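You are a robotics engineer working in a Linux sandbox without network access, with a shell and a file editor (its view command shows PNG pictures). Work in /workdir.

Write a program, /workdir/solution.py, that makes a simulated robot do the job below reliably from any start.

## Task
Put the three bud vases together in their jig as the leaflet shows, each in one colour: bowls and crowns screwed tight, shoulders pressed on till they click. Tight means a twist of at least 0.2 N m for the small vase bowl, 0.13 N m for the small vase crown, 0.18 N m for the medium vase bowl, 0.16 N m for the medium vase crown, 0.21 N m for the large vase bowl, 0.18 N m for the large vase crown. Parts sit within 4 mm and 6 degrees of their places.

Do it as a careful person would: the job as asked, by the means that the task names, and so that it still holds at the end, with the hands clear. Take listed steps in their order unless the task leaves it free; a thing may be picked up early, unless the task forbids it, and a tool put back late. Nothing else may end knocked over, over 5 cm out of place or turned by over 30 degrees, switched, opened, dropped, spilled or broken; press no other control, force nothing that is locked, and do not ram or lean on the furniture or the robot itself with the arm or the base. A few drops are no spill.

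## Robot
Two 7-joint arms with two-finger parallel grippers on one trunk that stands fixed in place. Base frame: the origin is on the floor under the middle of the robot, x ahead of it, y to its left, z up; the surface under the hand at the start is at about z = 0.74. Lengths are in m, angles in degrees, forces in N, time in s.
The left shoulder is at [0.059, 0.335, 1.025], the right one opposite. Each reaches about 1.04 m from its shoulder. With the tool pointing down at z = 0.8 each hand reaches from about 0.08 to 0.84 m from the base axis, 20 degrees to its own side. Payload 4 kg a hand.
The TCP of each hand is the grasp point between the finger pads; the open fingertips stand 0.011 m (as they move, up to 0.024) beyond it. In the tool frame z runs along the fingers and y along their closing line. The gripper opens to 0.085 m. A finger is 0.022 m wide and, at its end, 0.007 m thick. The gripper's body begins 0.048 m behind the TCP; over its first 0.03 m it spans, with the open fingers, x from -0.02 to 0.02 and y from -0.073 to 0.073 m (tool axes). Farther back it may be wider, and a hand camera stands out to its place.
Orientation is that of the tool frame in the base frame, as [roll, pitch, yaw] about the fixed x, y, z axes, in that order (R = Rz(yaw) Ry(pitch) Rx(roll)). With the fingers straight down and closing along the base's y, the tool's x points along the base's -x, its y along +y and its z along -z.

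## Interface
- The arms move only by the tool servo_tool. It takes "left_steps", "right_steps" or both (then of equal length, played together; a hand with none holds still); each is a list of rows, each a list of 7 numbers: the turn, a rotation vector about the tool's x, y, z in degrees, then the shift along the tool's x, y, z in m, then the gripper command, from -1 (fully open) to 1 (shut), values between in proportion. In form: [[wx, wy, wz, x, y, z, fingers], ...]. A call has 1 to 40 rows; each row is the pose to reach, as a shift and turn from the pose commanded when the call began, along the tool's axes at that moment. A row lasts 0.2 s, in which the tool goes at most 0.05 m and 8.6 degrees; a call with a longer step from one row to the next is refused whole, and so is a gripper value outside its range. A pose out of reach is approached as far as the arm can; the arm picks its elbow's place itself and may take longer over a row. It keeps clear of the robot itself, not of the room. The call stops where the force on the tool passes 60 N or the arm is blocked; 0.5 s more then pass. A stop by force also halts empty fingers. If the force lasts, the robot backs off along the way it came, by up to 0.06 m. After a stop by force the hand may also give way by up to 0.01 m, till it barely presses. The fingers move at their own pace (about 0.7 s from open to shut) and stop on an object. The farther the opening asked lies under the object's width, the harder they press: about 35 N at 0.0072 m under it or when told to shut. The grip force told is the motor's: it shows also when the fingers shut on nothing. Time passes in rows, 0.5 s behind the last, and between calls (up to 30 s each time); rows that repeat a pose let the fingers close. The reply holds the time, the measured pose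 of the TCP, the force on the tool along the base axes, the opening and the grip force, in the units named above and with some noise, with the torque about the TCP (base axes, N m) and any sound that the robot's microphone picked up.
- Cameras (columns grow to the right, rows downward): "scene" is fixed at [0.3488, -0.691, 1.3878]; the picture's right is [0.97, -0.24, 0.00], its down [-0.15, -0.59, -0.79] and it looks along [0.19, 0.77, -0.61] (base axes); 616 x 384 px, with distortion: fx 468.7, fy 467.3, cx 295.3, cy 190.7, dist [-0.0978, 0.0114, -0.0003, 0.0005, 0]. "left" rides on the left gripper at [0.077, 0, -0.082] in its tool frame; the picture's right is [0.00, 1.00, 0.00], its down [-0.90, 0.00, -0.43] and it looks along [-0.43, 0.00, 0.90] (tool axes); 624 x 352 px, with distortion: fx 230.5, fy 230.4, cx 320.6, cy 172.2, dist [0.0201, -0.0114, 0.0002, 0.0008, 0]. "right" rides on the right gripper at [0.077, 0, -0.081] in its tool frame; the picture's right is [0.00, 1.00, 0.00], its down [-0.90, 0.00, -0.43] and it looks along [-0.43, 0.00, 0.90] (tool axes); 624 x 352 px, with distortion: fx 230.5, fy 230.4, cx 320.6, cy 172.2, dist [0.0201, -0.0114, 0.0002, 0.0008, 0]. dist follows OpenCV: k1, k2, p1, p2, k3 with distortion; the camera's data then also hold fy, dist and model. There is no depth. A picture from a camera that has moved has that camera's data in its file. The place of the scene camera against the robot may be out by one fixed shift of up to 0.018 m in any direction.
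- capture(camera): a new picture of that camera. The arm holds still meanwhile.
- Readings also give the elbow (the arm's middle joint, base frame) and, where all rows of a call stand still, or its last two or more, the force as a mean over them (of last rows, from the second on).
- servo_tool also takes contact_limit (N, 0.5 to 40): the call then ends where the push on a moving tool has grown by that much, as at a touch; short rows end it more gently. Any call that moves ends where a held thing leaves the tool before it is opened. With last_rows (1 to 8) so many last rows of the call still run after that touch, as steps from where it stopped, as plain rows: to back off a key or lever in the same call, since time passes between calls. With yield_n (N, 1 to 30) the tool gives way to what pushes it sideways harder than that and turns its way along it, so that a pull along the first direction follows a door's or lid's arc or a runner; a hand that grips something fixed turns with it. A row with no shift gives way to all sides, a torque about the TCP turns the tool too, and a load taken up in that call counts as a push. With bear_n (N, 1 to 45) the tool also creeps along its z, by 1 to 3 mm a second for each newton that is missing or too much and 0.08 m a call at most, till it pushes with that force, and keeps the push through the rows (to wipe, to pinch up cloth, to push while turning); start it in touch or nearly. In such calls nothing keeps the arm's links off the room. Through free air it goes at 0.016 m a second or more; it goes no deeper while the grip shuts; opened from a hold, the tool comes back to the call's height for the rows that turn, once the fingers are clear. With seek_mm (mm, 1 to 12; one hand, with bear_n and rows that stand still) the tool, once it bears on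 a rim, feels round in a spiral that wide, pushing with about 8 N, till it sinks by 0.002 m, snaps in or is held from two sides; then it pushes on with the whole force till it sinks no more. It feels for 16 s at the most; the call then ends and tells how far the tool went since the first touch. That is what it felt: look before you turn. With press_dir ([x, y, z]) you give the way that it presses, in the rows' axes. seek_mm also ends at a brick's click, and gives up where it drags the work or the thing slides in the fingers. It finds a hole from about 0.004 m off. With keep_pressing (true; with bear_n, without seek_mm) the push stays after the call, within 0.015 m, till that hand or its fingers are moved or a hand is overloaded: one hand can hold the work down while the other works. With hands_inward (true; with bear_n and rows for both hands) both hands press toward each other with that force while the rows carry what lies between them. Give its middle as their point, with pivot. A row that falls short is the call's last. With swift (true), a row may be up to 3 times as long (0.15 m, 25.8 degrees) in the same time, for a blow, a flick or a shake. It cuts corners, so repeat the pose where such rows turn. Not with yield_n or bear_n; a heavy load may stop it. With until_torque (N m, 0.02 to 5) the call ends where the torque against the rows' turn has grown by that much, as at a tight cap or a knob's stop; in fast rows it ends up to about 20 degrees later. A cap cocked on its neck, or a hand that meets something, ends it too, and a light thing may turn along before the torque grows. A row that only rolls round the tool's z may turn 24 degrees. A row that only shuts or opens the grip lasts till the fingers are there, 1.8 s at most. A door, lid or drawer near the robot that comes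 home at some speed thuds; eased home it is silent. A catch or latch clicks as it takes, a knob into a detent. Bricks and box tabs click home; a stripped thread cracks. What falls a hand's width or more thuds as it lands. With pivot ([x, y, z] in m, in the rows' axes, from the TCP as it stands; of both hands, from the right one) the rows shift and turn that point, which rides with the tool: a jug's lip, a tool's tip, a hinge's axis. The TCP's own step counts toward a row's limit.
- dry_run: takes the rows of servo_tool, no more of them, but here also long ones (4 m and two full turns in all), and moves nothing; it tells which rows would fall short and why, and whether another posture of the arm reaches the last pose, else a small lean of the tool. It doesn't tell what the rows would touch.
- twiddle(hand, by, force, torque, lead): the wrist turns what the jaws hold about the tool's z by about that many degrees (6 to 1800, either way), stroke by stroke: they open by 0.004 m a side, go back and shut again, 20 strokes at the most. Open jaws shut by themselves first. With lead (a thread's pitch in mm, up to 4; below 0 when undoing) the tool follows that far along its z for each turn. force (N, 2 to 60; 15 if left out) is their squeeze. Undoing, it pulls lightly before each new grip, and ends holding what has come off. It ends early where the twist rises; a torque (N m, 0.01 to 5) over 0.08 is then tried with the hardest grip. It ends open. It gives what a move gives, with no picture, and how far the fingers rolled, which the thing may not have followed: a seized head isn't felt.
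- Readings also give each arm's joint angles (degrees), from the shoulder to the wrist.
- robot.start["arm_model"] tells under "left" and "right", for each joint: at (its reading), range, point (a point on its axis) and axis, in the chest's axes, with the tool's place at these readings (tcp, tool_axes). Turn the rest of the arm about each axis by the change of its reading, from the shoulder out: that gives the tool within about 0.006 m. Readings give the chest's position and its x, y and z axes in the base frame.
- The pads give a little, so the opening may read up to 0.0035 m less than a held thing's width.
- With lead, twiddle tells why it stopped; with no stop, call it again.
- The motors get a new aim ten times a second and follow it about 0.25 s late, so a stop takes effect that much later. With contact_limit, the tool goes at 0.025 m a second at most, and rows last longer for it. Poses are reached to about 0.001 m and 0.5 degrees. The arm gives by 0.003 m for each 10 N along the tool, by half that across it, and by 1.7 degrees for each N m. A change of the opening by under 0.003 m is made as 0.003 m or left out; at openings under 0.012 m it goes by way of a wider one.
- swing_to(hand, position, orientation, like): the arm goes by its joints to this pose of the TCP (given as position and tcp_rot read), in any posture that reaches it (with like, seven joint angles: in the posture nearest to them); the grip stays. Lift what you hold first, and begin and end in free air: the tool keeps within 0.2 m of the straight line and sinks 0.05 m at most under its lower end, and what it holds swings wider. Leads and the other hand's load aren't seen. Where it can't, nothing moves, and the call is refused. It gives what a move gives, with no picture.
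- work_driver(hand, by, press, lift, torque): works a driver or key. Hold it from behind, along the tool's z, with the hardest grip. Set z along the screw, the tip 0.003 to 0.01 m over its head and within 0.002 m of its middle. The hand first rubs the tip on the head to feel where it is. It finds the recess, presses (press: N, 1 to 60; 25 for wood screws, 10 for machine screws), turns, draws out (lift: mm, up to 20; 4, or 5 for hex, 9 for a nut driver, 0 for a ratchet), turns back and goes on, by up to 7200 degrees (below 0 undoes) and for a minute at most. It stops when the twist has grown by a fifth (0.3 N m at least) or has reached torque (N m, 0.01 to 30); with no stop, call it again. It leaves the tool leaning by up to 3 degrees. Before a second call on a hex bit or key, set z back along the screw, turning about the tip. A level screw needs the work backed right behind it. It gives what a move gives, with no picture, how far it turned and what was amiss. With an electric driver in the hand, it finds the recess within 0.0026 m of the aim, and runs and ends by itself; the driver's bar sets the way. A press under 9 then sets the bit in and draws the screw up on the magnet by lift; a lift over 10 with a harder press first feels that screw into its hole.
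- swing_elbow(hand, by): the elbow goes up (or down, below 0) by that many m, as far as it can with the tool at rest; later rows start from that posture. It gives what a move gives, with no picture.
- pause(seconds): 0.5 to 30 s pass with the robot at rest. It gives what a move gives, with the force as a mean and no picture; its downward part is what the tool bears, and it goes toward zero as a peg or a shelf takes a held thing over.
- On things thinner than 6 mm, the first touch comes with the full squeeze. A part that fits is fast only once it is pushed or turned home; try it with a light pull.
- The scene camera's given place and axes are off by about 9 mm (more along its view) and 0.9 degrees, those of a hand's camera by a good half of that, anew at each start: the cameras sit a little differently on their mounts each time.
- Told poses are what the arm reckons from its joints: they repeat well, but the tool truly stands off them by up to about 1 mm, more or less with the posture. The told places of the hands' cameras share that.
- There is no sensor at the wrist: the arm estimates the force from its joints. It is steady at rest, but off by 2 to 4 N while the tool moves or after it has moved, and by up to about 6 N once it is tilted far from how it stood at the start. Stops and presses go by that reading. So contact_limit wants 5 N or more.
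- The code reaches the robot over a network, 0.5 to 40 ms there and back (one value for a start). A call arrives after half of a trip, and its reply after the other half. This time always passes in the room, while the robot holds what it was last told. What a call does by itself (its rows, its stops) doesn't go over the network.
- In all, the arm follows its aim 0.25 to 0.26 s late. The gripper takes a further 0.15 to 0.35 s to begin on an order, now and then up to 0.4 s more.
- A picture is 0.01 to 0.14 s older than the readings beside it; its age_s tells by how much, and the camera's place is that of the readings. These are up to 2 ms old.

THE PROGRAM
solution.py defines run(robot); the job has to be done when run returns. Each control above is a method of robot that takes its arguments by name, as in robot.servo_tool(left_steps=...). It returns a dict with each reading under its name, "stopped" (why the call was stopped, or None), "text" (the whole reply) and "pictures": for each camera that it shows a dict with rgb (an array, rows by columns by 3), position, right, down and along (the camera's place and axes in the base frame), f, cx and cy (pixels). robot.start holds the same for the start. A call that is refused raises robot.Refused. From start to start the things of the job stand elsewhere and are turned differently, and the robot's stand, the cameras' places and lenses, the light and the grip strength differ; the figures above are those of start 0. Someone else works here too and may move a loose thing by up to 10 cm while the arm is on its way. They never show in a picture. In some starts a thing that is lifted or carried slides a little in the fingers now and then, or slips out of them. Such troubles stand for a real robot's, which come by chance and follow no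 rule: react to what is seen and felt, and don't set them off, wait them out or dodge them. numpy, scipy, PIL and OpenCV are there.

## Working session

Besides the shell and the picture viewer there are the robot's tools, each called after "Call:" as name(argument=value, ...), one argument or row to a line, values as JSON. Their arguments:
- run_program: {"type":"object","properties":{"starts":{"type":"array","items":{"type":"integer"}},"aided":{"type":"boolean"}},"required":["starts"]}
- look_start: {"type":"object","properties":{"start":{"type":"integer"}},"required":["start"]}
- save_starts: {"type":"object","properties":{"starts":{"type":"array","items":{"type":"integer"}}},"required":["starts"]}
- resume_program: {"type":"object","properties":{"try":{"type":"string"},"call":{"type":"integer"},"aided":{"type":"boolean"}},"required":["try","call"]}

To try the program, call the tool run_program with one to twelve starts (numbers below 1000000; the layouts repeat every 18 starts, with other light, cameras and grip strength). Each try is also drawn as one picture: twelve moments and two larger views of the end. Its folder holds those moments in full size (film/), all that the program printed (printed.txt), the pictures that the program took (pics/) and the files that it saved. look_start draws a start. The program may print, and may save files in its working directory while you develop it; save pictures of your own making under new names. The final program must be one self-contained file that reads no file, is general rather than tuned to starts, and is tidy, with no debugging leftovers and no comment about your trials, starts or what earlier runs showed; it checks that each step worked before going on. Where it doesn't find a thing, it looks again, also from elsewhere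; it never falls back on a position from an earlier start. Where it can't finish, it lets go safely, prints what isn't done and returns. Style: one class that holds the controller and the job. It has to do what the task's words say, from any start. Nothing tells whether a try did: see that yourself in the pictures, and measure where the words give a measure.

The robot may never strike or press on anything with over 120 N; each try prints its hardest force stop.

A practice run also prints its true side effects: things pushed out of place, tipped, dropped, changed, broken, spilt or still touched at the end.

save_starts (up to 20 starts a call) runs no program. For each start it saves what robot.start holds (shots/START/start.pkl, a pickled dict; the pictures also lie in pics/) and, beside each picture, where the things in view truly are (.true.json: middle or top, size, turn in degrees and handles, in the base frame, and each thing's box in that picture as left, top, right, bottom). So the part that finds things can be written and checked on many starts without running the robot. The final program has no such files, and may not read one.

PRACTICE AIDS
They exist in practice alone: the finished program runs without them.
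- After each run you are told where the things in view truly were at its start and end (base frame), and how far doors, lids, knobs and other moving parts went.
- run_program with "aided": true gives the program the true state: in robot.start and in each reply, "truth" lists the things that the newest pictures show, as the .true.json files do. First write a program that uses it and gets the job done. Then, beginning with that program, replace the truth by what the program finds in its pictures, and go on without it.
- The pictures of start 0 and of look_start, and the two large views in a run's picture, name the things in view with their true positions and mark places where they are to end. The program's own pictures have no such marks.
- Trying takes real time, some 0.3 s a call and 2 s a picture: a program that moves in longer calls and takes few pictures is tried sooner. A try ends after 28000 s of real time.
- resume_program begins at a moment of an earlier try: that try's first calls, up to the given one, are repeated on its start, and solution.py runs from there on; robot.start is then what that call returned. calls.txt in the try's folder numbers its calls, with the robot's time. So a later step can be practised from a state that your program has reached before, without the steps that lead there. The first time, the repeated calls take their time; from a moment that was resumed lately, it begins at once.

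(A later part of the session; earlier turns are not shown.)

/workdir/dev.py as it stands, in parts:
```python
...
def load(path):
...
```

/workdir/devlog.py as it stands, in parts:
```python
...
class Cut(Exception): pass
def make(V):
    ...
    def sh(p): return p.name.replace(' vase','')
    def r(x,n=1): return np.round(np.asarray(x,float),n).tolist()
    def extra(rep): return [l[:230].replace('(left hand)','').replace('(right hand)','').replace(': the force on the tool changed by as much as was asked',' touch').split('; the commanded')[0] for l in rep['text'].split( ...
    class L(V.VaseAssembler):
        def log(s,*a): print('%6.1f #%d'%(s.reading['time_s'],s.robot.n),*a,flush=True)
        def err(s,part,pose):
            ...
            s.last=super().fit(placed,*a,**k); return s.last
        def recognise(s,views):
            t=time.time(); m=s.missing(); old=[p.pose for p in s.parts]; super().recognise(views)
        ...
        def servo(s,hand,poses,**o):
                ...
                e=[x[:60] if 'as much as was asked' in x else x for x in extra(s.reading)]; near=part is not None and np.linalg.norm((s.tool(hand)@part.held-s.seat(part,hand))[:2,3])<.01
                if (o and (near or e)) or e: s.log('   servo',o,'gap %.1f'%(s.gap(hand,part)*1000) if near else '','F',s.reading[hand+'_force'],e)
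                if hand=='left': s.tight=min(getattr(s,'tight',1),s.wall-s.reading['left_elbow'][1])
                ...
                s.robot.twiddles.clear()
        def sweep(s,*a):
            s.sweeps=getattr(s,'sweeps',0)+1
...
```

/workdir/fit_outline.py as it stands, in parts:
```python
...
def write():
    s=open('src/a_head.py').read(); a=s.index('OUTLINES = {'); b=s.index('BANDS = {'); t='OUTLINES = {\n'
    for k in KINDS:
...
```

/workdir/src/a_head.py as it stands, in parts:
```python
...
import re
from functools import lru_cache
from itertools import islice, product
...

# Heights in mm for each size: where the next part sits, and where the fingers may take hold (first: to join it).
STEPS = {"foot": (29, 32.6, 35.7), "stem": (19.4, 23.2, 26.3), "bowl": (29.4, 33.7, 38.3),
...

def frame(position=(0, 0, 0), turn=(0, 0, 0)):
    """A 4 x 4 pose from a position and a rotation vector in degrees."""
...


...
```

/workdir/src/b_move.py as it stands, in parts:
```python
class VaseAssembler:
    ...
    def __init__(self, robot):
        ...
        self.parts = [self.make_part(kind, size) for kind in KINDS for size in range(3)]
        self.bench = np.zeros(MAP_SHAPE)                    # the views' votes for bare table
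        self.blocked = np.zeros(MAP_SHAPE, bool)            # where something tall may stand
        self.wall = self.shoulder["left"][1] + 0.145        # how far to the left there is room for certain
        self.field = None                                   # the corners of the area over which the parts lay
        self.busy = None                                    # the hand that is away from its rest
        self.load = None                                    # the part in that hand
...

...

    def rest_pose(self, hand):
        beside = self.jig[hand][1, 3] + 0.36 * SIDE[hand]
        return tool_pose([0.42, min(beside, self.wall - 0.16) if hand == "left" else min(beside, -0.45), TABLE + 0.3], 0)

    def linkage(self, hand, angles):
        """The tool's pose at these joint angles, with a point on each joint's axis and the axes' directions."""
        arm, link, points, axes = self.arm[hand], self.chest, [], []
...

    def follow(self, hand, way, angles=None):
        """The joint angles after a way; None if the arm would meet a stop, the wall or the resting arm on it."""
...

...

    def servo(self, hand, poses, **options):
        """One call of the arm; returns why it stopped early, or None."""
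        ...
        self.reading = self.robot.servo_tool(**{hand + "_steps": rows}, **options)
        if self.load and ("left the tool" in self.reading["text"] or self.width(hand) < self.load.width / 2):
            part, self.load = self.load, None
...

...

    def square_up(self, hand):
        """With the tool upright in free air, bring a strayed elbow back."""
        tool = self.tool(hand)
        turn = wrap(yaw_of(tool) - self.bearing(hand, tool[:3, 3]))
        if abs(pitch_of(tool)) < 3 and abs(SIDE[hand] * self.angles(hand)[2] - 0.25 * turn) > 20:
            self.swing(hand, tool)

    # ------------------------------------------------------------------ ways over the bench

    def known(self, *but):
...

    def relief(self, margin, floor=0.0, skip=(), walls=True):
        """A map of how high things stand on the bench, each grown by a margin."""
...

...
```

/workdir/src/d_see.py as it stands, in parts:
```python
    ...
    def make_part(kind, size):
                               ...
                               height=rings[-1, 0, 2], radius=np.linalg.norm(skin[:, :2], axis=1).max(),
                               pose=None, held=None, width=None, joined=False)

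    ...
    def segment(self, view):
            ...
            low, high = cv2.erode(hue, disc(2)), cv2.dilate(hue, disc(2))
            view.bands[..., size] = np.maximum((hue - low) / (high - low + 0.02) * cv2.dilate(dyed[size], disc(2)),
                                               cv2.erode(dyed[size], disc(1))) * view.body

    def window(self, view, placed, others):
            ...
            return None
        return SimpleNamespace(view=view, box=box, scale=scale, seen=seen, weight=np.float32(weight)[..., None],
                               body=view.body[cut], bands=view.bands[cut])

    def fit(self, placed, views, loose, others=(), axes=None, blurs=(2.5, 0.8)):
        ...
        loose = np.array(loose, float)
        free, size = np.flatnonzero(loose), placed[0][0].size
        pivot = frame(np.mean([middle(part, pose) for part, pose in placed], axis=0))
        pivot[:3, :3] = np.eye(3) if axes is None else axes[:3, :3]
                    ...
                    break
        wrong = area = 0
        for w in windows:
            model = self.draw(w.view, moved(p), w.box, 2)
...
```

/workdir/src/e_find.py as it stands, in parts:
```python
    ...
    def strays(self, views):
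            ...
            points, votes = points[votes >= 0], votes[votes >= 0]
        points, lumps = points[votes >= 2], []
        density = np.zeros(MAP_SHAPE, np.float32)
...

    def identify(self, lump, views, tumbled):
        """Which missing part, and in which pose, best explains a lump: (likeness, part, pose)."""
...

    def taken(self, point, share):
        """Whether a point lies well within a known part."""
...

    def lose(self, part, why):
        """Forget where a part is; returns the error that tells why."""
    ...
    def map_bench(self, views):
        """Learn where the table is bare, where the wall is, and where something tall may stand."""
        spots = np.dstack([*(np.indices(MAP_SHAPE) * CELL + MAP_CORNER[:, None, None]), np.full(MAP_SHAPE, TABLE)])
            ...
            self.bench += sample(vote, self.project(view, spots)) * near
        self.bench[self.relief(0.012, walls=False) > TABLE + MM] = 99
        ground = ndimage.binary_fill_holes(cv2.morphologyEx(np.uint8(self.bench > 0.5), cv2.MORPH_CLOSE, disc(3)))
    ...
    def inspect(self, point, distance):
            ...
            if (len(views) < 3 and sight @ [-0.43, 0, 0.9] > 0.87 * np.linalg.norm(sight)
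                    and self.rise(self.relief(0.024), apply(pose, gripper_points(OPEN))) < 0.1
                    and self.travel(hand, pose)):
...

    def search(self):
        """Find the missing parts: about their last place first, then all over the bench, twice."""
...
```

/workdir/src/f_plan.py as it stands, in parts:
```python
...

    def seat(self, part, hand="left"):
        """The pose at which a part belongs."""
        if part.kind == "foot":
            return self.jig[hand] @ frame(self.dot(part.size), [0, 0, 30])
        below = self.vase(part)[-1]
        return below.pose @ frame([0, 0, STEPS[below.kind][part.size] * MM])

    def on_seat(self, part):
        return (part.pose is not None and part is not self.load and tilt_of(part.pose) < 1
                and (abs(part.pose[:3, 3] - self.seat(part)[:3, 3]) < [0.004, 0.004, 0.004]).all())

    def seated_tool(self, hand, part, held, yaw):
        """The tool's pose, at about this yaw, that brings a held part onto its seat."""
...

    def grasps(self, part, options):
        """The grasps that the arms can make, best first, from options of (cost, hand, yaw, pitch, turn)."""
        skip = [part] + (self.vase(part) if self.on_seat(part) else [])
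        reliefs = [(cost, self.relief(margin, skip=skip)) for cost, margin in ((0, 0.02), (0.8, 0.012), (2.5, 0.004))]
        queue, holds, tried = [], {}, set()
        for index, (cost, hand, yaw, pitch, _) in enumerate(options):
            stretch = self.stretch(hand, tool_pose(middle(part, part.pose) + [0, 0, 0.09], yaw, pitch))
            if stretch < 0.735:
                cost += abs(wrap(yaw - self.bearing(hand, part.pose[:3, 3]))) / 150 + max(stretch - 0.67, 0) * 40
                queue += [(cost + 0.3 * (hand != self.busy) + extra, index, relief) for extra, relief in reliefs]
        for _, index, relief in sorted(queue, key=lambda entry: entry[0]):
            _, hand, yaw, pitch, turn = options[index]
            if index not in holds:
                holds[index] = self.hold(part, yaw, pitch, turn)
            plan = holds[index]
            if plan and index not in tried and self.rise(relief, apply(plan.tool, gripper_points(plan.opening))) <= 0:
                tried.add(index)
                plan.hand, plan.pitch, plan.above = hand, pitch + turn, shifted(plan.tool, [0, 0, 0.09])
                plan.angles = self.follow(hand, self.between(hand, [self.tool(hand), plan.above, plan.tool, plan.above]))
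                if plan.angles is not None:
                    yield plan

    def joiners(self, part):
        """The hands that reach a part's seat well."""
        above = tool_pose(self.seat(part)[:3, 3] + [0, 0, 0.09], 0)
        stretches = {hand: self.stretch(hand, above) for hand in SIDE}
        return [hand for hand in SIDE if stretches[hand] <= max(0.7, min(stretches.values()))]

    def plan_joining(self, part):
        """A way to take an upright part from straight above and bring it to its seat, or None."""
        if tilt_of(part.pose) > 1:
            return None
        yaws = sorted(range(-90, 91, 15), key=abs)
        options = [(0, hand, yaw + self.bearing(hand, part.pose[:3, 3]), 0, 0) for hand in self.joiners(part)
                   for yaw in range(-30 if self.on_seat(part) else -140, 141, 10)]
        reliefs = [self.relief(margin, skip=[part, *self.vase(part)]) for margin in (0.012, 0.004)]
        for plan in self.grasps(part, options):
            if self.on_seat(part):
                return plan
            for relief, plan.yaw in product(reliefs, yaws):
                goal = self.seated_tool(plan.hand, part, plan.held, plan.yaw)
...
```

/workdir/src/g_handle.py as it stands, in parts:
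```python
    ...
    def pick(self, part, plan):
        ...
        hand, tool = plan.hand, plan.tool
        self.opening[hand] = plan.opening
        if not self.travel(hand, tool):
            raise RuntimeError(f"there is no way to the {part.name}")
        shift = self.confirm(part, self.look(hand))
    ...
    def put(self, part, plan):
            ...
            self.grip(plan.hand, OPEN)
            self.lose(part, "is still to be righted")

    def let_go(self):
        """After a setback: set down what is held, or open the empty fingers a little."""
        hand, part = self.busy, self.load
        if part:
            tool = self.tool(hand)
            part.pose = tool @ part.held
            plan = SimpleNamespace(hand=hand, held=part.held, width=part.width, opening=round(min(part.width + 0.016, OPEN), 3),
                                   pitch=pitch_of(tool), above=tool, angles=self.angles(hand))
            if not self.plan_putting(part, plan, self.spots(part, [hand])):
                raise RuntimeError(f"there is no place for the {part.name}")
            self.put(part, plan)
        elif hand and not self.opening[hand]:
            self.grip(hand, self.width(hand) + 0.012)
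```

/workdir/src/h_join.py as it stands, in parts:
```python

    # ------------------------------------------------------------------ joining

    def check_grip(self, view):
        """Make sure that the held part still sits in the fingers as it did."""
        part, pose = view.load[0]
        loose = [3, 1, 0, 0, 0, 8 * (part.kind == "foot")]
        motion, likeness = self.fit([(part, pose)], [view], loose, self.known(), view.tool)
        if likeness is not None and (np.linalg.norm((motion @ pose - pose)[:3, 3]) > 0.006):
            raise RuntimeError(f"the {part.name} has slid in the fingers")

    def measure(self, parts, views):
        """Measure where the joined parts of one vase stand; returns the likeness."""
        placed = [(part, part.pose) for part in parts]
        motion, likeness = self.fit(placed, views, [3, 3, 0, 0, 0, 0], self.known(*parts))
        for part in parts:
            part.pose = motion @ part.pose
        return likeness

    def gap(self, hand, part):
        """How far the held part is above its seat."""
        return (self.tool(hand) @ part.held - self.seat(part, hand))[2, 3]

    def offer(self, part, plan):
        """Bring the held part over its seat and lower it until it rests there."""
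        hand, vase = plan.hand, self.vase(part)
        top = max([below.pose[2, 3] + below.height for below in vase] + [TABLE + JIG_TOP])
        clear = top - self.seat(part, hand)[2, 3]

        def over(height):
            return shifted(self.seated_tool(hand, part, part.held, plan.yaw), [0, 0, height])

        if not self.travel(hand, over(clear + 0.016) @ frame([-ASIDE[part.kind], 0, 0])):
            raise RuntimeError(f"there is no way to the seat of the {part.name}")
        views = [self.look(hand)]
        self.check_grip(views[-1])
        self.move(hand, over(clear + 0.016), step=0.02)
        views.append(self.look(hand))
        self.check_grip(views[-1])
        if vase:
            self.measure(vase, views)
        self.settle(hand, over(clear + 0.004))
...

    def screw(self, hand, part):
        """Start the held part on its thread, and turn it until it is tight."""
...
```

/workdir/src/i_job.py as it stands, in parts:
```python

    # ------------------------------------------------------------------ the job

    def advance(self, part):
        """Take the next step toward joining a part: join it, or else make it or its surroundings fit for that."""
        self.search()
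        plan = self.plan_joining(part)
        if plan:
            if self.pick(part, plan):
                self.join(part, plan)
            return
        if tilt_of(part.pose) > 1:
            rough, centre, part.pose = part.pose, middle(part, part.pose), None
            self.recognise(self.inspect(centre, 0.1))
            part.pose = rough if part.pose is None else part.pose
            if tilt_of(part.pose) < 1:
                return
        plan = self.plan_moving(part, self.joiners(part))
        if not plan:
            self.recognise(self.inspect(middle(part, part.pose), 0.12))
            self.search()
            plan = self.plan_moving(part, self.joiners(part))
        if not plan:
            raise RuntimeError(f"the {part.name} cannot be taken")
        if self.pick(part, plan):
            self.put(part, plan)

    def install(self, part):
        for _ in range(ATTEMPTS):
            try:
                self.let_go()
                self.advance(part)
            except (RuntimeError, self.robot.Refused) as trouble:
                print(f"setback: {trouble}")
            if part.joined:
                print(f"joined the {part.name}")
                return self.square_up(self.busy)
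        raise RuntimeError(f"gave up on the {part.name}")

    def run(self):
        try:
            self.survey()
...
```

```bash
cd /workdir && cp -r src v/src_016 && python3 - <<'E'
def sub(f,a,b,n=1):
    s=open(f).read(); assert s.count(a)>=1,(f,a); open(f,'w').write(s.replace(a,b,n))
def cut(f,a,b,new):
    s=open(f).read(); i=s.index(a); j=s.index(b,i) if b else len(s); open(f,'w').write(s[:i]+new+s[j:])
H='src/a_head.py'
cut(H,'# Heights in mm for each size','def frame(','''# In mm for each size: where the next part sits, and where the fingers may take hold (the first is to join it).
STEPS = {"foot": (29.7, 32.6, 35.7), "stem": (19.4, 23.2, 26.3), "bowl": (29.4, 33.7, 38.3),
         "shoulder": (33.3, 38.4, 42.6)}
GRIPS = {"foot": ((46, 51, 56), (6, 6, 6)), "stem": ((9.6, 11.4, 13),), "bowl": ((27.5, 32, 36),),
         "shoulder": ((6.5, 7, 7.5),), "crown": ((26, 29, 32.5), (4, 4, 4))}
GRIP_DEPTH = {"foot": 10, "stem": 6, "bowl": 9, "shoulder": 4, "crown": 9}      # mm from there to the fingertips

# In mm: how far above its seat a part rests before it is driven home, and by how much more at the most.
TRAVEL = {"foot": (0, 0, 0), "stem": (0, 0, 0), "bowl": (2.4, 2.8, 3.9), "shoulder": (1.3, 1.3, 1.5),
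          "crown": (1.6, 1.6, 2.8)}
SLACK = {"foot": 1.5, "stem": 8, "bowl": 1.5, "shoulder": 1.5, "crown": 1.5}
TIGHT = {"bowl": (0.2, 0.18, 0.21), "crown": (0.13, 0.16, 0.18)}                # N m
THREAD = {"bowl": 1080, "crown": 720}                                           # degrees from its start to tight
LEADS = (0.8, 1.0, 1.25)                                                        # mm a turn
START_TURN = 100                  # degrees by which a thread is started before the first new grip

WRIST = 0.3095                    # from the TCP back to the wrist's middle
EYE = np.array([0.077, 0, -0.082])
OPEN = 0.085
PITCHES = (-35, 60)               # how far the tool may lean over the table
ASIDE = np.array([-0.065, 0, 0])  # from here, in the tool's frame, the camera sees a seat past the held part
CELL, MAP_CORNER, MAP_SHAPE = 0.004, np.array([0, -0.9]), (300, 450)            # the map of the bench
FAINT, VIVID = 0.13, 0.9          # the range of colour strength that marks a part
ATTEMPTS = 16                     # for each part


''')
sub('src/d_see.py','CAP','VIVID'); sub('src/d_see.py','FLOOR','FAINT',9); sub('src/d_see.py','STIFF /','3 /')
sub('src/d_see.py','pose=None, held=None, width=None, joined=False)','pose=None, held=None, width=None, turned=0, tried=[], joined=False)')
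cut('src/d_see.py','        wrong = area = 0\n',None,'''        return motion(p), self.likeness(moved(p), windows)

    def likeness(self, placed, windows):
        """How well parts of one colour explain what the windows show: 1 at best."""
        wrong = area = 0
        for w in windows:
            model = self.draw(w.view, placed, w.box, 2)
            bands = model[..., 1:] * (np.arange(3) == w.size)
            wrong += (abs(np.dstack([model[..., 0] - w.body, bands - w.bands])) * w.weight).sum()
            area += (model[..., :1] * w.weight).sum()
        return 1 - wrong / max(area, 1)
''')
sub('src/d_see.py','scale=scale, seen=seen, weight=np.float32(weight)[..., None],\n                               body','scale=scale, size=placed[0][0].size,\n                               weight=np.float32(weight)[..., None], body')
sub('src/d_see.py','''        free, size = np.flatnonzero(loose), placed[0][0].size
''','''        free = np.flatnonzero(loose)
''')
sub('src/d_see.py','w.bands[..., size]','w.bands[..., w.size]')

B='src/b_move.py'
sub(B,'''        self.blocked = np''','''        self.ground = np.zeros(MAP_SHAPE, bool)             # the table's top, with what lies on it
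        self.blocked = np''')
sub(B,'''        self.bench = np''','''        self.play = np.zeros((3, 3))                        # how far each vase stands off its pocket's middle
        self.dropped = []                                   # the parts that were given up
        self.bench = np''')
sub(B,'self.dropped = []   ','self.abandoned = [] ')
cut(B,'    def rest_pose','    def linkage','''    def rest_pose(self, hand):
        beside = self.jig[hand][1, 3] + 0.36 * SIDE[hand]
        place = [0.42, min(beside, self.wall - 0.16)] if hand == "left" else [0.31, min(beside, -0.48)]
        return tool_pose([*place, TABLE + 0.3], 0)

''')
cut(B,'    def follow','    def servo','''    def follow(self, hand, way, angles, spare):
        """The joint angles after a way; None if the arm would meet a stop, the wall or the resting arm on it.

        A plan asks for spare room, so that the move is still possible when it comes to it.
        """
        (low, high), resting, least = self.arm[hand]["range"].T, self.rest_pose(OTHER[hand])[:2, 3], None
        for pose in [*way, way[-1]]:
            tool, points, axes = self.linkage(hand, angles)
            limbs = np.array([points[3], points[5], tool[:3, 3], apply(tool, EYE)])
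            joints = np.r_[np.minimum(angles - low, high - angles) - 4, 75 - abs(angles[4])] - 6 * spare
            gaps = np.r_[self.wall - limbs[:, 1] - [0.125, 0.085, 0.055, 0.065], limbs[0, 2] - TABLE - 0.29,
                         np.linalg.norm(limbs[:, :2] - resting, axis=1) - [0.19, 0.19, 0.21, 0.17]] - 0.01 * spare
            room = np.r_[np.radians(joints), gaps]
            least = np.minimum(room, 0) - 0.005 if least is None else least
            jacobian = np.r_[np.cross(axes, tool[:3, 3] - points).T, axes.T]
            miss = np.r_[pose[:3, 3] - tool[:3, 3], np.radians(turn_of(pose @ np.linalg.inv(tool)))]
            step = np.degrees(jacobian.T @ np.linalg.solve(jacobian @ jacobian.T + 1e-5 * np.eye(6), miss))
            if (room < least).any() or abs(step).max() > 32 - 6 * spare:
                return None
            angles = angles + step
        return angles

    def between(self, hand, poses, step=0.04):
        """The way along these poses in small steps, without its first pose; the wrist keeps off its stop."""
        marks = [np.r_[pose[:3, 3], wrap(yaw_of(pose) - self.bearing(hand, pose[:3, 3])), pitch_of(pose)]
                 for pose in poses]
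        way = []
        for a, b in zip(marks, marks[1:]):
            yaws = [c[3] + self.bearing(hand, c[:3]) for c in np.linspace(a, b, 7)]
            turn = np.hypot(6 * abs(wrap(np.diff(yaws))).max(), b[4] - a[4])
            count = int(np.ceil(max(np.linalg.norm(b[:3] - a[:3]) / step, turn / 7) - 0.01))
            way += [tool_pose(c[:3], c[3] + self.bearing(hand, c[:3]), c[4]) for c in np.linspace(a, b, count + 1)[1:]]
        return way or poses[-1:]

''')
cut(B,'    def square_up','    # ------------------------------------------------------------------ ways','''    def square_up(self, hand):
        """With the tool upright in free air, bring a strayed elbow back; where it cannot, the posture stays."""
        tool = self.tool(hand)
        turn = wrap(yaw_of(tool) - self.bearing(hand, tool[:3, 3]))
        if abs(pitch_of(tool)) < 3 and abs(SIDE[hand] * self.angles(hand)[2] - 0.25 * turn) > 20:
            with suppress(self.robot.Refused):
                self.swing(hand, tool)

''')
sub(H,'from functools','from contextlib import suppress\nfrom functools')
cut(B,'    def relief',None,'''    def relief(self, margin, floor=0.0, skip=()):
        """A map of how high things stand on the bench, each grown by a margin."""
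        heights = np.full(MAP_SHAPE, TABLE + floor)
        things = [apply(part.pose, part.skin) for part in self.known(*skip)]
        things += [apply(self.seat(part), part.skin) for part in self.missing() if self.trail is not None]
        things += [apply(self.jig["left"], box_points(box, 1))
                   for box in ([[*-JIG_HALF, 0], [*JIG_HALF, JIG_TOP]], [[-0.012, -0.172, 0], [0.012, 0.172, 0.006]])]
        for points in sorted(things, key=lambda points: points[:, 2].max()):
            hull = cv2.convexHull(np.stack(cells(points)[::-1], 1))
            top = max(points[:, 2].max() + margin, TABLE + floor)
            cv2.fillConvexPoly(heights, hull, top)
            cv2.polylines(heights, [hull], True, top, max(2 * round(margin / CELL), 1))
        return heights

    def walled(self, relief, spare):
        """A relief with the tall things on it."""
        return np.where(cv2.dilate(np.uint8(self.blocked), disc(2 + spare)), TABLE + 0.29, relief)

    @staticmethod
    def rise(relief, points):
        """How far these points have to be raised to clear a relief."""
        return (relief[cells(points)] - points[..., 2]).max(-1)

    def route(self, hand, start, angles, goal, width, load=None, spare=0):
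        """A way to a pose, or to just above it, clear of all things, and the joint angles at its end; or None.

        A load is given as the part and its pose in the tool's frame; it is carried low.
        """
        points = gripper_points(round(width, 3))
        if load:
            points = np.r_[points, apply(load[1], load[0].skin[::5])]
            relief = self.walled(self.relief(0.016, 0.075 if self.missing() else 0.02, load[:1]), spare)
        else:
            relief = self.walled(self.relief(0.024, 0.085), spare)
        halfway = self.between(hand, [start, goal])
        halfway, across = halfway[(len(halfway) - 1) // 2], np.cross(goal[:3, 3] - start[:3, 3], [0, 0, 1])
        detours = [[shifted(halfway, bend * across)] for bend in (0, -0.2, 0.2, -0.4, 0.4)]
        detours += [[shifted(end, [-back, 0, 0])] for end in (start, goal) for back in (0.05, 0.14)]
        routes = []
        for detour in detours:
            way = [start] + self.between(hand, [start, *detour, goal], 0.02 if load else 0.03)
            heights = np.array([pose[2, 3] for pose in way])
            needed = heights + self.rise(relief, np.array([apply(pose, points) for pose in way]))
            needed = np.maximum(heights, np.r_[needed[0], ndimage.maximum_filter1d(needed, 3)[1:-1], needed[-1]])
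            needed = np.minimum(np.maximum.accumulate(needed), np.maximum.accumulate(needed[::-1])[::-1])
            way = [shifted(pose, [0, 0, lift]) for pose, lift in zip(way, needed - heights)]
            routes.append(((needed - TABLE).sum() * (1.15 if routes else 1), way))
        for _, way in sorted(routes, key=lambda route: route[0]):
            end = self.follow(hand, self.between(hand, [start, *way]), angles, spare)
            if end is not None:
                return way, end
        return None

    def travel(self, hand, goal):
        """Go to a pose, or to just above it, with the other hand at rest; returns whether there was a way."""
        if self.busy == OTHER[hand]:
            self.park()
        self.busy = hand
        route = self.route(hand, self.tool(hand), self.angles(hand), goal, max(self.width(hand), self.opening[hand]),
                           self.load and (self.load, self.load.held))
        if route:
            self.move(hand, *route[0], step=0.025 if self.load else 0.04)
        return bool(route)

    def park(self):
        """Take the busy hand to its rest; out of an awkward posture, it draws back, rises and swings there."""
        hand = self.busy
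        if hand:
            rest = self.rest_pose(hand)
            if not self.travel(hand, rest):
                tool = self.tool(hand)
                above = self.within_reach(hand, shifted(tool, [0, 0, max(rest[2, 3] - tool[2, 3], 0)]))
                self.servo(hand, self.between(hand, [tool, shifted(tool, [0, 0, 0.08]), above])[:40])
                self.swing(hand, rest)
            self.square_up(hand)
            self.busy = None
''')

E_='src/e_find.py'
cut(E_,'        points, lumps = points[votes >= 2], []','    def identify','''        inside = cv2.erode(np.uint8(self.ground), disc(3))[cells(points)] > 0
        points, lumps = points[inside & (votes >= 2)], []
        density = np.zeros(MAP_SHAPE, np.float32)
        np.add.at(density, cells(points), 1)
        density = cv2.GaussianBlur(density, (0, 0), 2)[cells(points)]
        while len(points) and density.max() > 0.2:
            distance = np.linalg.norm(points[:, :2] - points[density.argmax(), :2], axis=1)
            lumps.append(points[distance < 0.025].mean(0))
            points, density = points[distance > 0.032], density[distance > 0.032]
        return lumps

''')
cut(E_,'    def recognise','    def taken','''    def seated(self, part, views):
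        """Whether the views show a missing part on its seat."""
        vase, seat = self.vase(part), self.seat(part)
        if not all(self.on_seat(below) for below in vase):
            return False
        placed = [(below, below.pose) for below in vase] + [(part, seat)]
        windows = [self.window(view, placed, self.known(*vase)) for view in self.nearest(views, middle(part, seat))]
        windows = [w for w in windows if w]
        return bool(windows) and self.likeness(placed, windows) > max(self.likeness(placed[:-1], windows), 0.55)

    def recognise(self, views):
        """Check the loose parts against the views, and find the missing ones among the stray brass."""
        self.map_bench(views)
        for part in self.known():
            close = [view for view in self.nearest(views, middle(part, part.pose))
                     if np.linalg.norm(view.camera[:3, 3] - part.pose[:3, 3]) < 0.42]
            if not self.on_seat(part) and len(close) >= 2:
                pose, likeness = self.refit(part, part.pose, close)
                if likeness is not None:
                    part.pose = pose if likeness > 0.6 else None
        for tumbled, least in ((False, 0.8), (False, 0.76), (True, 0.72), (True, 0.56)):
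            for part in self.missing() if tumbled else []:
                if self.seated(part, views):
                    part.pose = self.seat(part)
            for lump in self.strays(views)[:4 + 3 * len(self.missing())] if self.missing() else []:
                if self.missing() and not self.taken(lump):
                    likeness, part, pose = self.identify(lump, views, tumbled)
                    if likeness > least and not self.taken(middle(part, pose)):
                        part.pose, part.turned, part.joined = pose, 0, False
        self.map_bench([])
        tall = cv2.morphologyEx(np.uint8(~self.ground), cv2.MORPH_OPEN, np.ones((15, 15), np.uint8))
        tall[:cells(self.jig["left"][:3, 3])[0]] = 0
        self.blocked = np.maximum.accumulate(tall, 0) > 0

''')
cut(E_,'    def taken','    def lose','''    def taken(self, point):
        """Whether a point lies well within a known part."""
        return any(np.linalg.norm(point - middle(part, part.pose)) < 0.8 * part.radius + 0.008 for part in self.known())

    def missing(self):
        return [part for part in self.parts if part.pose is None and part not in self.abandoned]

''')
cut(E_,'        self.bench[self.relief(0.012, walls','    def sweep','''        self.bench[self.relief(0.012) > TABLE + MM] = 99
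        ground = ndimage.binary_fill_holes(cv2.morphologyEx(np.uint8(self.bench > 0.5), cv2.MORPH_CLOSE, disc(5)))
        labels = ndimage.label(ground)[0]
        self.ground = labels == labels[cells(self.jig["left"][:3, 3])]
        rows = self.ground.sum(0)
        self.wall = max(self.wall, spots[0, rows > 0.4 * rows.max(), 1].max())

''')
sub(E_,'"""Learn where the table is bare, where the wall is, and where something tall may stand."""','"""Learn how far the table\'s top goes, and where the wall is."""')
sub(E_,'self.rise(self.relief(0.024), apply(pose','self.rise(self.walled(self.relief(0.024), 0), apply(pose')
cut(E_,'    def search',None,'''    def search(self, views=()):
        """Find the missing parts: in these views or about their last place, then all over the bench, twice."""
        for turn in (None, 0, 25):
            if not self.missing():
                return
            if turn is not None:
                views = self.sweep("left", turn) + self.sweep("right", turn)
            elif not views and self.trail is not None:
                views = self.inspect(self.trail, 0.17)
            self.recognise(views)
            for lump in self.strays(views)[:3] if self.missing() else []:
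                if self.missing():
                    self.recognise(self.inspect(lump, 0.12))

    def survey(self):
        """Calibrate both cameras, find the parts and map the bench."""
        self.find_jig()
        for hand in SIDE:
            self.unwind(hand)
            self.square_up(hand)
        self.busy, views = "right", []
        for hand in SIDE:
            own = self.calibrate(hand) + self.sweep(hand)
            self.solve_mount(hand, own)
            views += own
        self.bench[:] = 0
        self.search(views)
''')
sub(B,'''        self.field = None                                   # the corners of the area over which the parts lay
''','')

F='src/f_plan.py'
cut(F,'    def seat(','    def seated_tool','''    def seat(self, part, hand="left"):
        """The pose at which a part belongs."""
        height = sum(STEPS[below.kind][part.size] for below in self.vase(part)) * MM
        return shifted(self.jig[hand] @ frame(self.dot(part.size) + [0, 0, height], [0, 0, 30]), self.play[part.size])

    def on_seat(self, part):
        return (part.pose is not None and part is not self.load and tilt_of(part.pose) < 1
                and abs(part.pose[:3, 3] - self.seat(part)[:3, 3]).max() < 0.004)

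''')
cut(F,'    def grasps',None,'''    def grasps(self, part, options):
        """The grasps that the arms can make, best first, from options of (cost, hand, yaw, pitch, turn)."""
        skip = [part] + (self.vase(part) if self.on_seat(part) else [])
        reliefs = [(cost, self.walled(self.relief(margin, skip=skip), spare))
                   for cost, margin, spare in ((0, 0.02, 3), (0.8, 0.012, 2), (2.5, 0.004, 1))]
        queue, holds, seen = [], {}, set()
        for index, (cost, hand, yaw, pitch, _) in enumerate(options):
            stretch = self.stretch(hand, tool_pose(middle(part, part.pose) + [0, 0, 0.09], yaw, pitch))
            if stretch < 0.735:
                cost += abs(wrap(yaw - self.bearing(hand, part.pose[:3, 3]))) / 150 + max(stretch - 0.67, 0) * 40
                cost += 0.3 * (hand != self.busy) + sum(0.4 * (abs(wrap(yaw - old)) < 25) for old in part.tried)
                queue += [(cost + extra, index, relief) for extra, relief in reliefs]
        for _, index, relief in sorted(queue, key=lambda entry: entry[0]):
            _, hand, yaw, pitch, turn = options[index]
            if index not in holds:
                holds[index] = self.hold(part, yaw, pitch, turn)
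            plan = holds[index]
            if plan and index not in seen and self.rise(relief, apply(plan.tool, gripper_points(plan.opening))) <= 0:
                seen.add(index)
                plan.hand, plan.pitch = hand, pitch + turn
                plan.angles = self.rehearse(hand, self.tool(hand), self.angles(hand), [plan.tool], plan.opening)
                if plan.angles is not None:
                    yield plan

    def rehearse(self, hand, start, angles, goals, width, load=None):
        """The joint angles after a route to the first goal and straight moves through them all, or None."""
        route = self.route(hand, start, angles, goals[0], width, load, 1)
        return route and self.follow(hand, self.between(hand, [route[0][-1], *goals]), route[1], 1)

    def joiners(self, part):
        """The hands that reach a part's seat well."""
        above = tool_pose(self.seat(part)[:3, 3] + [0, 0, 0.09], 0)
        stretches = {hand: self.stretch(hand, above) for hand in SIDE}
        return [hand for hand in SIDE if stretches[hand] <= max(0.7, min(stretches.values()))]

    def headroom(self, part):
        """How far what a part goes onto stands up above its seat."""
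        below = self.vase(part)
        tops = [self.seat(other)[2, 3] + other.height for other in below] + [TABLE + JIG_TOP]
        return max(tops) - self.seat(part)[2, 3]

    def plan_joining(self, part):
        """A way to take an upright part from straight above and bring it to its seat, or None."""
        if tilt_of(part.pose) > 1:
            return None
        options = [(0, hand, yaw + self.bearing(hand, part.pose[:3, 3]), 0, 0) for hand in self.joiners(part)
                   for yaw in range(-30 if self.on_seat(part) else -140, 141, 10)]
        reliefs = [self.walled(self.relief(margin, skip=[part, *self.vase(part)]), 1) for margin in (0.012, 0.004)]
        twist = START_TURN * (part.kind in TIGHT)
        for plan in islice(self.grasps(part, options), 12):
            if self.on_seat(part):
                return plan
            for relief, plan.yaw in product(reliefs, sorted(range(-90, 91, 15), key=abs)):
                goal = self.seated_tool(plan.hand, part, plan.held, plan.yaw)
                above = shifted(goal, [0, 0, self.headroom(part) + 0.016])
                goals = [above @ frame(ASIDE), above, goal, goal @ frame(turn=[0, 0, twist])]
                if (abs(wrap(yaw_of(goal) - self.bearing(plan.hand, goal[:3, 3])) - twist) < 150
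                        and self.rise(relief, apply(goal, gripper_points(plan.opening))) <= 0
                        and self.rehearse(plan.hand, plan.tool, plan.angles, goals, plan.width,
                                          (part, plan.held)) is not None):
                    return plan
        return None

    def spots(self, part, hands, avoid=None):
        """Free places on the table for a part, first those close by where one of these hands takes it with ease."""
        free = cv2.erode(np.uint8(self.ground), disc(15)) & (self.walled(self.relief(0, skip=[part]), 6) <= TABLE)
        centre = self.jig["left"][:3, 3]
        spots = centre + box_points([[-0.2, -0.46, 0], [0.36, 0.46, 0]], 0.02)
        room = ndimage.distance_transform_edt(free)[cells(spots)] * CELL - part.radius

        def distance(point):
            return np.linalg.norm((spots - point)[:, :2], axis=1)

        awkward = np.min([np.maximum(abs(distance(self.shoulder[hand]) - 0.5) - 0.12, 0)
                          + np.maximum(0.3 - distance(self.rest_pose(OTHER[hand])[:3, 3]), 0) for hand in hands], 0)
        awkward += np.maximum(spots[:, 1] + 0.25 - self.wall, 0)
        awkward += 0 if avoid is None else np.maximum(0.18 - distance(avoid), 0)
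        cost = distance(part.pose[:3, 3]) + 20 * awkward + 8 * np.maximum(0.05 - room, 0)
        return [spots[i] for i in np.argsort(cost) if room[i] > 0.015 and awkward[i] < 0.03]

    def plan_putting(self, part, plan, spots):
        """Add to a plan the tool's pose that sets the held part down at one of these spots; returns whether it can."""
        hand, relief = plan.hand, self.walled(self.relief(0.012, skip=[part]), 2)
        skin, points = apply(plan.held, part.skin), gripper_points(plan.opening)

        def goals(spot):
            for yaw in sorted(range(-120, 121, 20), key=abs):
                goal = tool_pose([0, 0, 0], yaw + self.bearing(hand, spot), plan.pitch)
                bottom = min(self.lowest(goal, skin), self.lowest(goal, gripper_points(plan.width)) - 0.002)
                goal = shifted(goal, spot - [*middle(part, goal @ plan.held)[:2], bottom])
                if (0.38 < self.stretch(hand, shifted(goal, [0, 0, 0.09])) < 0.69
                        and self.rise(relief, apply(goal, points)) <= 0):
                    yield goal

        resting, failed = self.rest_pose(OTHER[hand])[:3, 3], []
        for spot in spots:
            if np.linalg.norm((spot - resting)[:2]) > 0.24 and all(np.linalg.norm(spot - old) > 0.06 for old in failed):
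                for plan.goal in islice(goals(spot), 3):
                    if self.rehearse(hand, plan.tool, plan.angles, [plan.goal], plan.width, (part, plan.held)) is not None:
                        return True
                    failed.append(spot)
                if len(failed) > 14:
                    break
        return False

    def plan_moving(self, part, hands, avoid=None):
        """A way to set a part down, as upright as can be, where one of these hands takes it with ease; or None."""
        tilt, lean, options = tilt_of(part.pose), heading(part.pose[:3, 2]), []
        for hand in SIDE:
            around = self.bearing(hand, part.pose[:3, 3]) + np.arange(-140, 141, 10)
            sides = [(lean, 1), (lean + 180, -1)] if 1 < tilt < 179 else product(around, (1, -1) if tilt > 90 else (0,))
            for (yaw, sign), pitch in product(sides, range(PITCHES[0], PITCHES[1] + 1, 5)):
                room = abs(PITCHES[sign > 0] - pitch)
                for turn in {min(tilt, room), min(max(tilt - 15, 0), room), 0} if sign else (0,):
                    left = tilt - turn
                    cost = min((left / 12) ** 2, 9) + max(left - 90, 0) / 3 + (abs(pitch) + abs(pitch + sign * turn)) / 25
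                    options.append((cost, hand, yaw, pitch, sign * turn))
        spots = self.spots(part, hands, avoid)
        return next((plan for plan in islice(self.grasps(part, options), 40) if self.plan_putting(part, plan, spots)), None)
''')

G='src/g_handle.py'
sub(G,'''        self.opening[hand] = plan.opening
        if not self.travel''','''        self.opening[hand] = plan.opening
        part.tried.append(yaw_of(tool))
        if not self.travel''')
cut(G,'    def let_go',None,'''    def let_go(self):
        """After a setback: set down what is held, or open the empty fingers a little."""
        hand, part = self.busy, self.load
        if part:
            tool = self.tool(hand)
            part.pose, part.turned = tool @ part.held, 0
            plan = SimpleNamespace(hand=hand, tool=tool, angles=self.angles(hand), pitch=pitch_of(tool), held=part.held,
                                   width=part.width, opening=round(min(part.width + 0.016, OPEN), 3))
            if self.plan_putting(part, plan, self.spots(part, [hand])):
                self.put(part, plan)
            else:
                self.lower(hand, shifted(tool, [0, 0, TABLE - self.lowest(part.pose, part.skin) - 0.003]), 6, 0.002)
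                self.release(hand)
                self.lose(part)
        elif hand and not self.opening[hand]:
            self.grip(hand, self.width(hand) + 0.012)
''')
sub(G,'self.lose(part, "is still to be righted")','self.lose(part)')
sub(E_,'def lose(self, part, why):','def lose(self, part, why="is to be looked for"):')

open('src/h_join.py','w').write('''
    # ------------------------------------------------------------------ joining

    def measure(self, hand, vase, views):
        """Measure how a vase stands in its pocket; returns the likeness."""
        placed = [(part, self.seat(part, hand)) for part in vase]
        motion, likeness = self.fit(placed, views, [3, 3, 0, 0, 0, 0], self.known(*vase))
        if (likeness or 0) > 0.45:
            self.play[vase[0].size] += motion[:3, 3]
            for part in vase:
                part.pose = self.seat(part, hand)
        return likeness or 0

    def gap(self, hand, part):
        """How far, in mm, the held part is above where it comes to rest on its seat."""
        return (self.tool(hand) @ part.held - self.seat(part, hand))[2, 3] / MM - TRAVEL[part.kind][part.size]

    def offer(self, part, plan):
        """Bring the held part over its seat and lower it until it rests there."""
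        hand, vase, headroom = plan.hand, self.vase(part), self.headroom(part)

        def over(height):
            return shifted(self.seated_tool(hand, part, part.held, plan.yaw), [0, 0, height])

        if not self.travel(hand, over(headroom + 0.016) @ frame(ASIDE)):
            raise RuntimeError(f"there is no way to the seat of the {part.name}")
        views = [self.look(hand)] if vase else []
        self.move(hand, over(headroom + 0.016), step=0.02)
        if vase and self.measure(hand, vase, views + [self.look(hand)]) <= 0.45:
            self.let_go()
            raise [self.lose(below, "is not seen on its seat") for below in vase][-1]
        self.settle(hand, over(headroom + 0.004))
        self.lower(hand, over(-0.005), 6, 0.002)
        gap = self.gap(hand, part)
        if gap > SLACK[part.kind]:
            self.servo(hand, [self.tool(hand)] * 4, bear_n=10, seek_mm=3)
            gap = self.gap(hand, part) + 1      # the pads give by a millimetre under this push
        if not -4.5 < gap < SLACK[part.kind]:
            raise RuntimeError(f"the {part.name} does not go into its place")

    def press(self, hand, part):
        """Push the held shoulder down until it clicks."""
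        for force in (26, 34, 42):
            if not part.clicked:
                self.servo(hand, [self.tool(hand)] * 8, bear_n=force)
        if not part.clicked:
            raise RuntimeError(f"the {part.name} does not click")
        self.release(hand)

    def twiddle(self, hand, part, by):
        """Turn a part on its thread, stroke by stroke; returns the reply's text."""
        self.reading = self.robot.twiddle(hand=hand, by=by, lead=LEADS[part.size] * (1 if by > 0 else -1),
                                          **({"torque": TIGHT[part.kind][part.size] + 0.17} if by > 0 else {"force": 40}))
        rolled = re.search(r"fingers rolled: (-?[\\d.]+)", self.reading["text"])
        part.turned += np.copysign(float(rolled.group(1)), by) if rolled else 0
        return self.reading["text"]

    def screw(self, hand, part):
        """Start the held part on its thread, and turn it until it is tight after the thread's whole length."""
        start = self.tool(hand)
        self.servo(hand, [start @ frame(turn=[0, 0, turn]) for turn in np.linspace(0, START_TURN, 14)], bear_n=5)
        part.pose, part.turned, self.load = self.seat(part, hand), part.turned + START_TURN, None
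        self.opening[hand] = min(part.width + 0.016, OPEN)
        for _ in range(4):
            text = self.twiddle(hand, part, THREAD[part.kind] + 180)
            if "hold nothing" in text:
                raise self.lose(part, "has left the fingers")
            if re.search("twist at the wrist rose|turns too hard", text):
                if part.turned > 0.7 * THREAD[part.kind]:
                    return self.grip(hand, self.opening[hand])
                break
        self.twiddle(hand, part, -THREAD[part.kind] - 360)
        self.grip(hand, 0)
        self.load = part
        raise RuntimeError(f"the {part.name} does not run on its thread")

    def join(self, part, plan):
        """Join the held part to its vase, and lift the hand off it."""
        hand = plan.hand
        if plan.yaw is not None:
            self.offer(part, plan)
        if part.kind in TIGHT:
            self.screw(hand, part)
        elif part.kind == "shoulder":
            self.press(hand, part)
        else:
            self.release(hand)
        part.pose, part.joined = self.seat(part, hand), True
        print(f"joined the {part.name}")
        if self.travel(hand, self.tool(hand)):
            self.square_up(hand)
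''')
sub('src/d_see.py','turned=0, tried=[], joined=False','tried=[], turned=0, clicked=False, joined=False')
sub(B,'''        if self.load and ("left the tool"''','''        if self.load and re.search("heard: .*(snap|click)", self.reading["text"]):
            self.load.clicked = True
        if self.load and ("left the tool"''')
sub(E_,'part.pose, part.turned, part.joined = pose, 0, False','part.pose, part.turned, part.clicked, part.joined = pose, 0, False, False')

open('src/i_job.py','w').write('''
    # ------------------------------------------------------------------ the job

    def rearrange(self, part):
        """Set a part down afresh so that it can be joined; where it is hemmed in, take a neighbour away."""
        plan = self.plan_moving(part, self.joiners(part))
        if not plan and self.busy:
            self.park()
            plan = self.plan_moving(part, self.joiners(part))
        place = middle(part, part.pose)
        crowd = sorted(self.known(part), key=lambda other: np.linalg.norm(middle(other, other.pose) - place))
        for other in crowd:
            if not plan and not self.on_seat(other) and np.linalg.norm(middle(other, other.pose) - place) < 0.14:
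                part, plan = other, self.plan_moving(other, self.joiners(other), place)
        if not plan:
            self.recognise(self.inspect(place, 0.12))
            raise RuntimeError(f"the {part.name} cannot be taken")
        if self.pick(part, plan):
            self.put(part, plan)

    def advance(self, part):
        """Take the next step toward joining a part."""
        if tilt_of(part.pose) > 1:
            rough, part.pose = part.pose, None
            self.recognise(self.inspect(middle(part, rough), 0.1))
            part.pose = rough if part.pose is None else part.pose
        plan = self.plan_joining(part)
        if not plan:
            self.rearrange(part)
        elif self.pick(part, plan):
            self.join(part, plan)

    def assemble(self):
        """Join the parts in the leaflet's order; a vase whose next part cannot be joined is left as it is."""
        attempts = Counter()
        while due := [part for part in self.parts if not (part.joined or part in self.abandoned)]:
            part = due[0]
            attempts[part.name] += 1
            try:
                self.let_go()
                self.search()
                if part.pose is None:
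                    attempts[part.name] += ATTEMPTS // 3
                    raise RuntimeError(f"the {part.name} is not found")
                if all(below.joined for below in self.vase(part)):
                    self.advance(part)
            except (RuntimeError, self.robot.Refused) as trouble:
                print(f"setback: {trouble}")
            if attempts[part.name] >= ATTEMPTS and not part.joined:
                print(f"gave up on the {part.name}")
                self.abandoned += [other for other in due if other.size == part.size]

    def run(self):
        for steps in ((self.survey, self.assemble), (self.let_go,), (self.park,)):
            try:
                for step in steps:
                    step()
            except (RuntimeError, self.robot.Refused) as trouble:
                print(f"stopped: {trouble}")
        undone = [part.name for part in self.parts if not part.joined]
        print("not joined: " + ", ".join(undone) if undone else "all three vases are put together")


def run(robot):
    VaseAssembler(robot).run()
''')
sub(H,'from contextlib','from collections import Counter\nfrom contextlib')
s=open('devlog.py').read()
a=s.index('        def check_grip'); b=s.index('        def servo')
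s=s[:a]+'''        def measure(s,hand,vase,views):
            l=super().measure(hand,vase,views); s.log('   measure %.2f'%l,r(s.play[vase[0].size][:2]*1000),s.err(vase[-1],vase[-1].pose),'| held',s.err(s.load,s.tool(hand)@s.load.held)); return l
        def seated(s,part,views):
            t=super().seated(part,views)
            if t: s.log('   seated',sh(part))
            return t
        def plan_moving(s,part,*a):
            t=time.process_time(); p=super().plan_moving(part,*a); t=time.process_time()-t
            if t>2 or not p: s.log('   plan_moving',sh(part),bool(p),'%.1fs'%t)
            return p
'''+s[b:]
s=s.replace("s.gap(hand,part)*1000","s.gap(hand,part)")
a=s.index('        def screw'); b=s.index('        def sweep')
s=s[:a]+'''        def twiddle(s,hand,part,by):
            t=super().twiddle(hand,part,by); s.log('   twiddle',by,extra(s.reading)); return t
'''+s[b:]
open('devlog.py','w').write(s)
E
grep -n "SimpleNamespace(kind" -A4 src/d_see.py; python3 mkdev.py; cat t_plan.py
```

```text
17:        return SimpleNamespace(kind=kind, size=size, name=f"{SIZES[size]} vase {kind}", rings=rings, levels=levels,
18-                               banded=(levels > band[0]) & (levels < band[1]), skin=skin,
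19-                               height=rings[-1, 0, 2], radius=np.linalg.norm(skin[:, :2], axis=1).max(),
20-                               pose=None, held=None, width=None, tried=[], turned=0, clicked=False, joined=False)
21-
"""offline: plan every part of every layout from truth (arm states are simulated)"""
from vase import *
import pickle,glob,json,time,sys
np.set_printoptions(precision=3,suppress=True,linewidth=170)
def setup(k):
    st=pickle.load(open(f'shots/{k}/start.pkl','rb')); A=VaseAssembler(SimpleNamespace(start=st)); A.find_jig(); t={}
    for f in glob.glob(f'shots/{k}/**/*.true.json',recursive=True):
        d=json.load(open(f))
        for e in (d if isinstance(d,list) else d['things']): t[e['name']]=e
    for p in A.parts: p.pose=frame([*t[p.name]['centre'][:2],TABLE],[0,0,t[p.name]['yaw']])
    j=A.jig['left'][:3,3]; A.wall=j[1]+.596; x,y=np.indices(MAP_SHAPE)*CELL+MAP_CORNER[:,None,None]
    A.blocked=((x>j[0]+.25)&(abs(y-j[1])<.235))|(x>j[0]+.46)|((abs(y-j[1])>.585)&(x>j[0]))
    P=np.array([p.pose[:2,3] for p in A.parts]); A.field=(P.min(0),P.max(0)); A.reading=dict(A.reading)
    for h in SIDE: rest(A,h)
    return A
def rest(A,h):
    R=A.rest_pose(h); b=A.bearing(h,R[:3,3]); q=np.array([-b*SIDE[h],10,0,100,0,70,b*SIDE[h]])
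    for _ in range(15):
        T,p,a=A.linkage(h,q); J=np.r_[np.cross(a,T[:3,3]-p).T,a.T]; q=q+np.degrees(np.linalg.pinv(J)@np.r_[R[:3,3]-T[:3,3],np.radians(turn_of(R@np.linalg.inv(T)))])*.6
    A.reading.update({h+'_joint angles':q,h+'_position':R[:3,3],h+'_tcp_rot':Rotation.from_matrix(R[:3,:3]).as_euler('xyz',degrees=True)})
if __name__=='__main__':
  for k in map(int,sys.argv[1:] or range(18)):
    A=setup(k); out=[]; t=time.time()
    for p in A.parts:
        s=''
        for n in range(4):
            plan=A.plan_joining(p)
            if plan: s+=plan.hand[0].upper()+'%d'%plan.yaw; break
            plan=A.plan_moving(p,A.joiners(p))
            if not plan: s+='FAIL'+str(p.pose[:2,3]-A.jig['left'][:2,3]); break
            s+='%s%d>'%(plan.hand[0],plan.pitch); p.pose=A.at_rest(p,plan.goal@plan.held)
        p.pose=A.seat(p); p.joined=True; out.append(s)
    print(k,A.jig['left'][:2,3],'%.0fs'%(time.time()-t),' '.join(out),flush=True)
```

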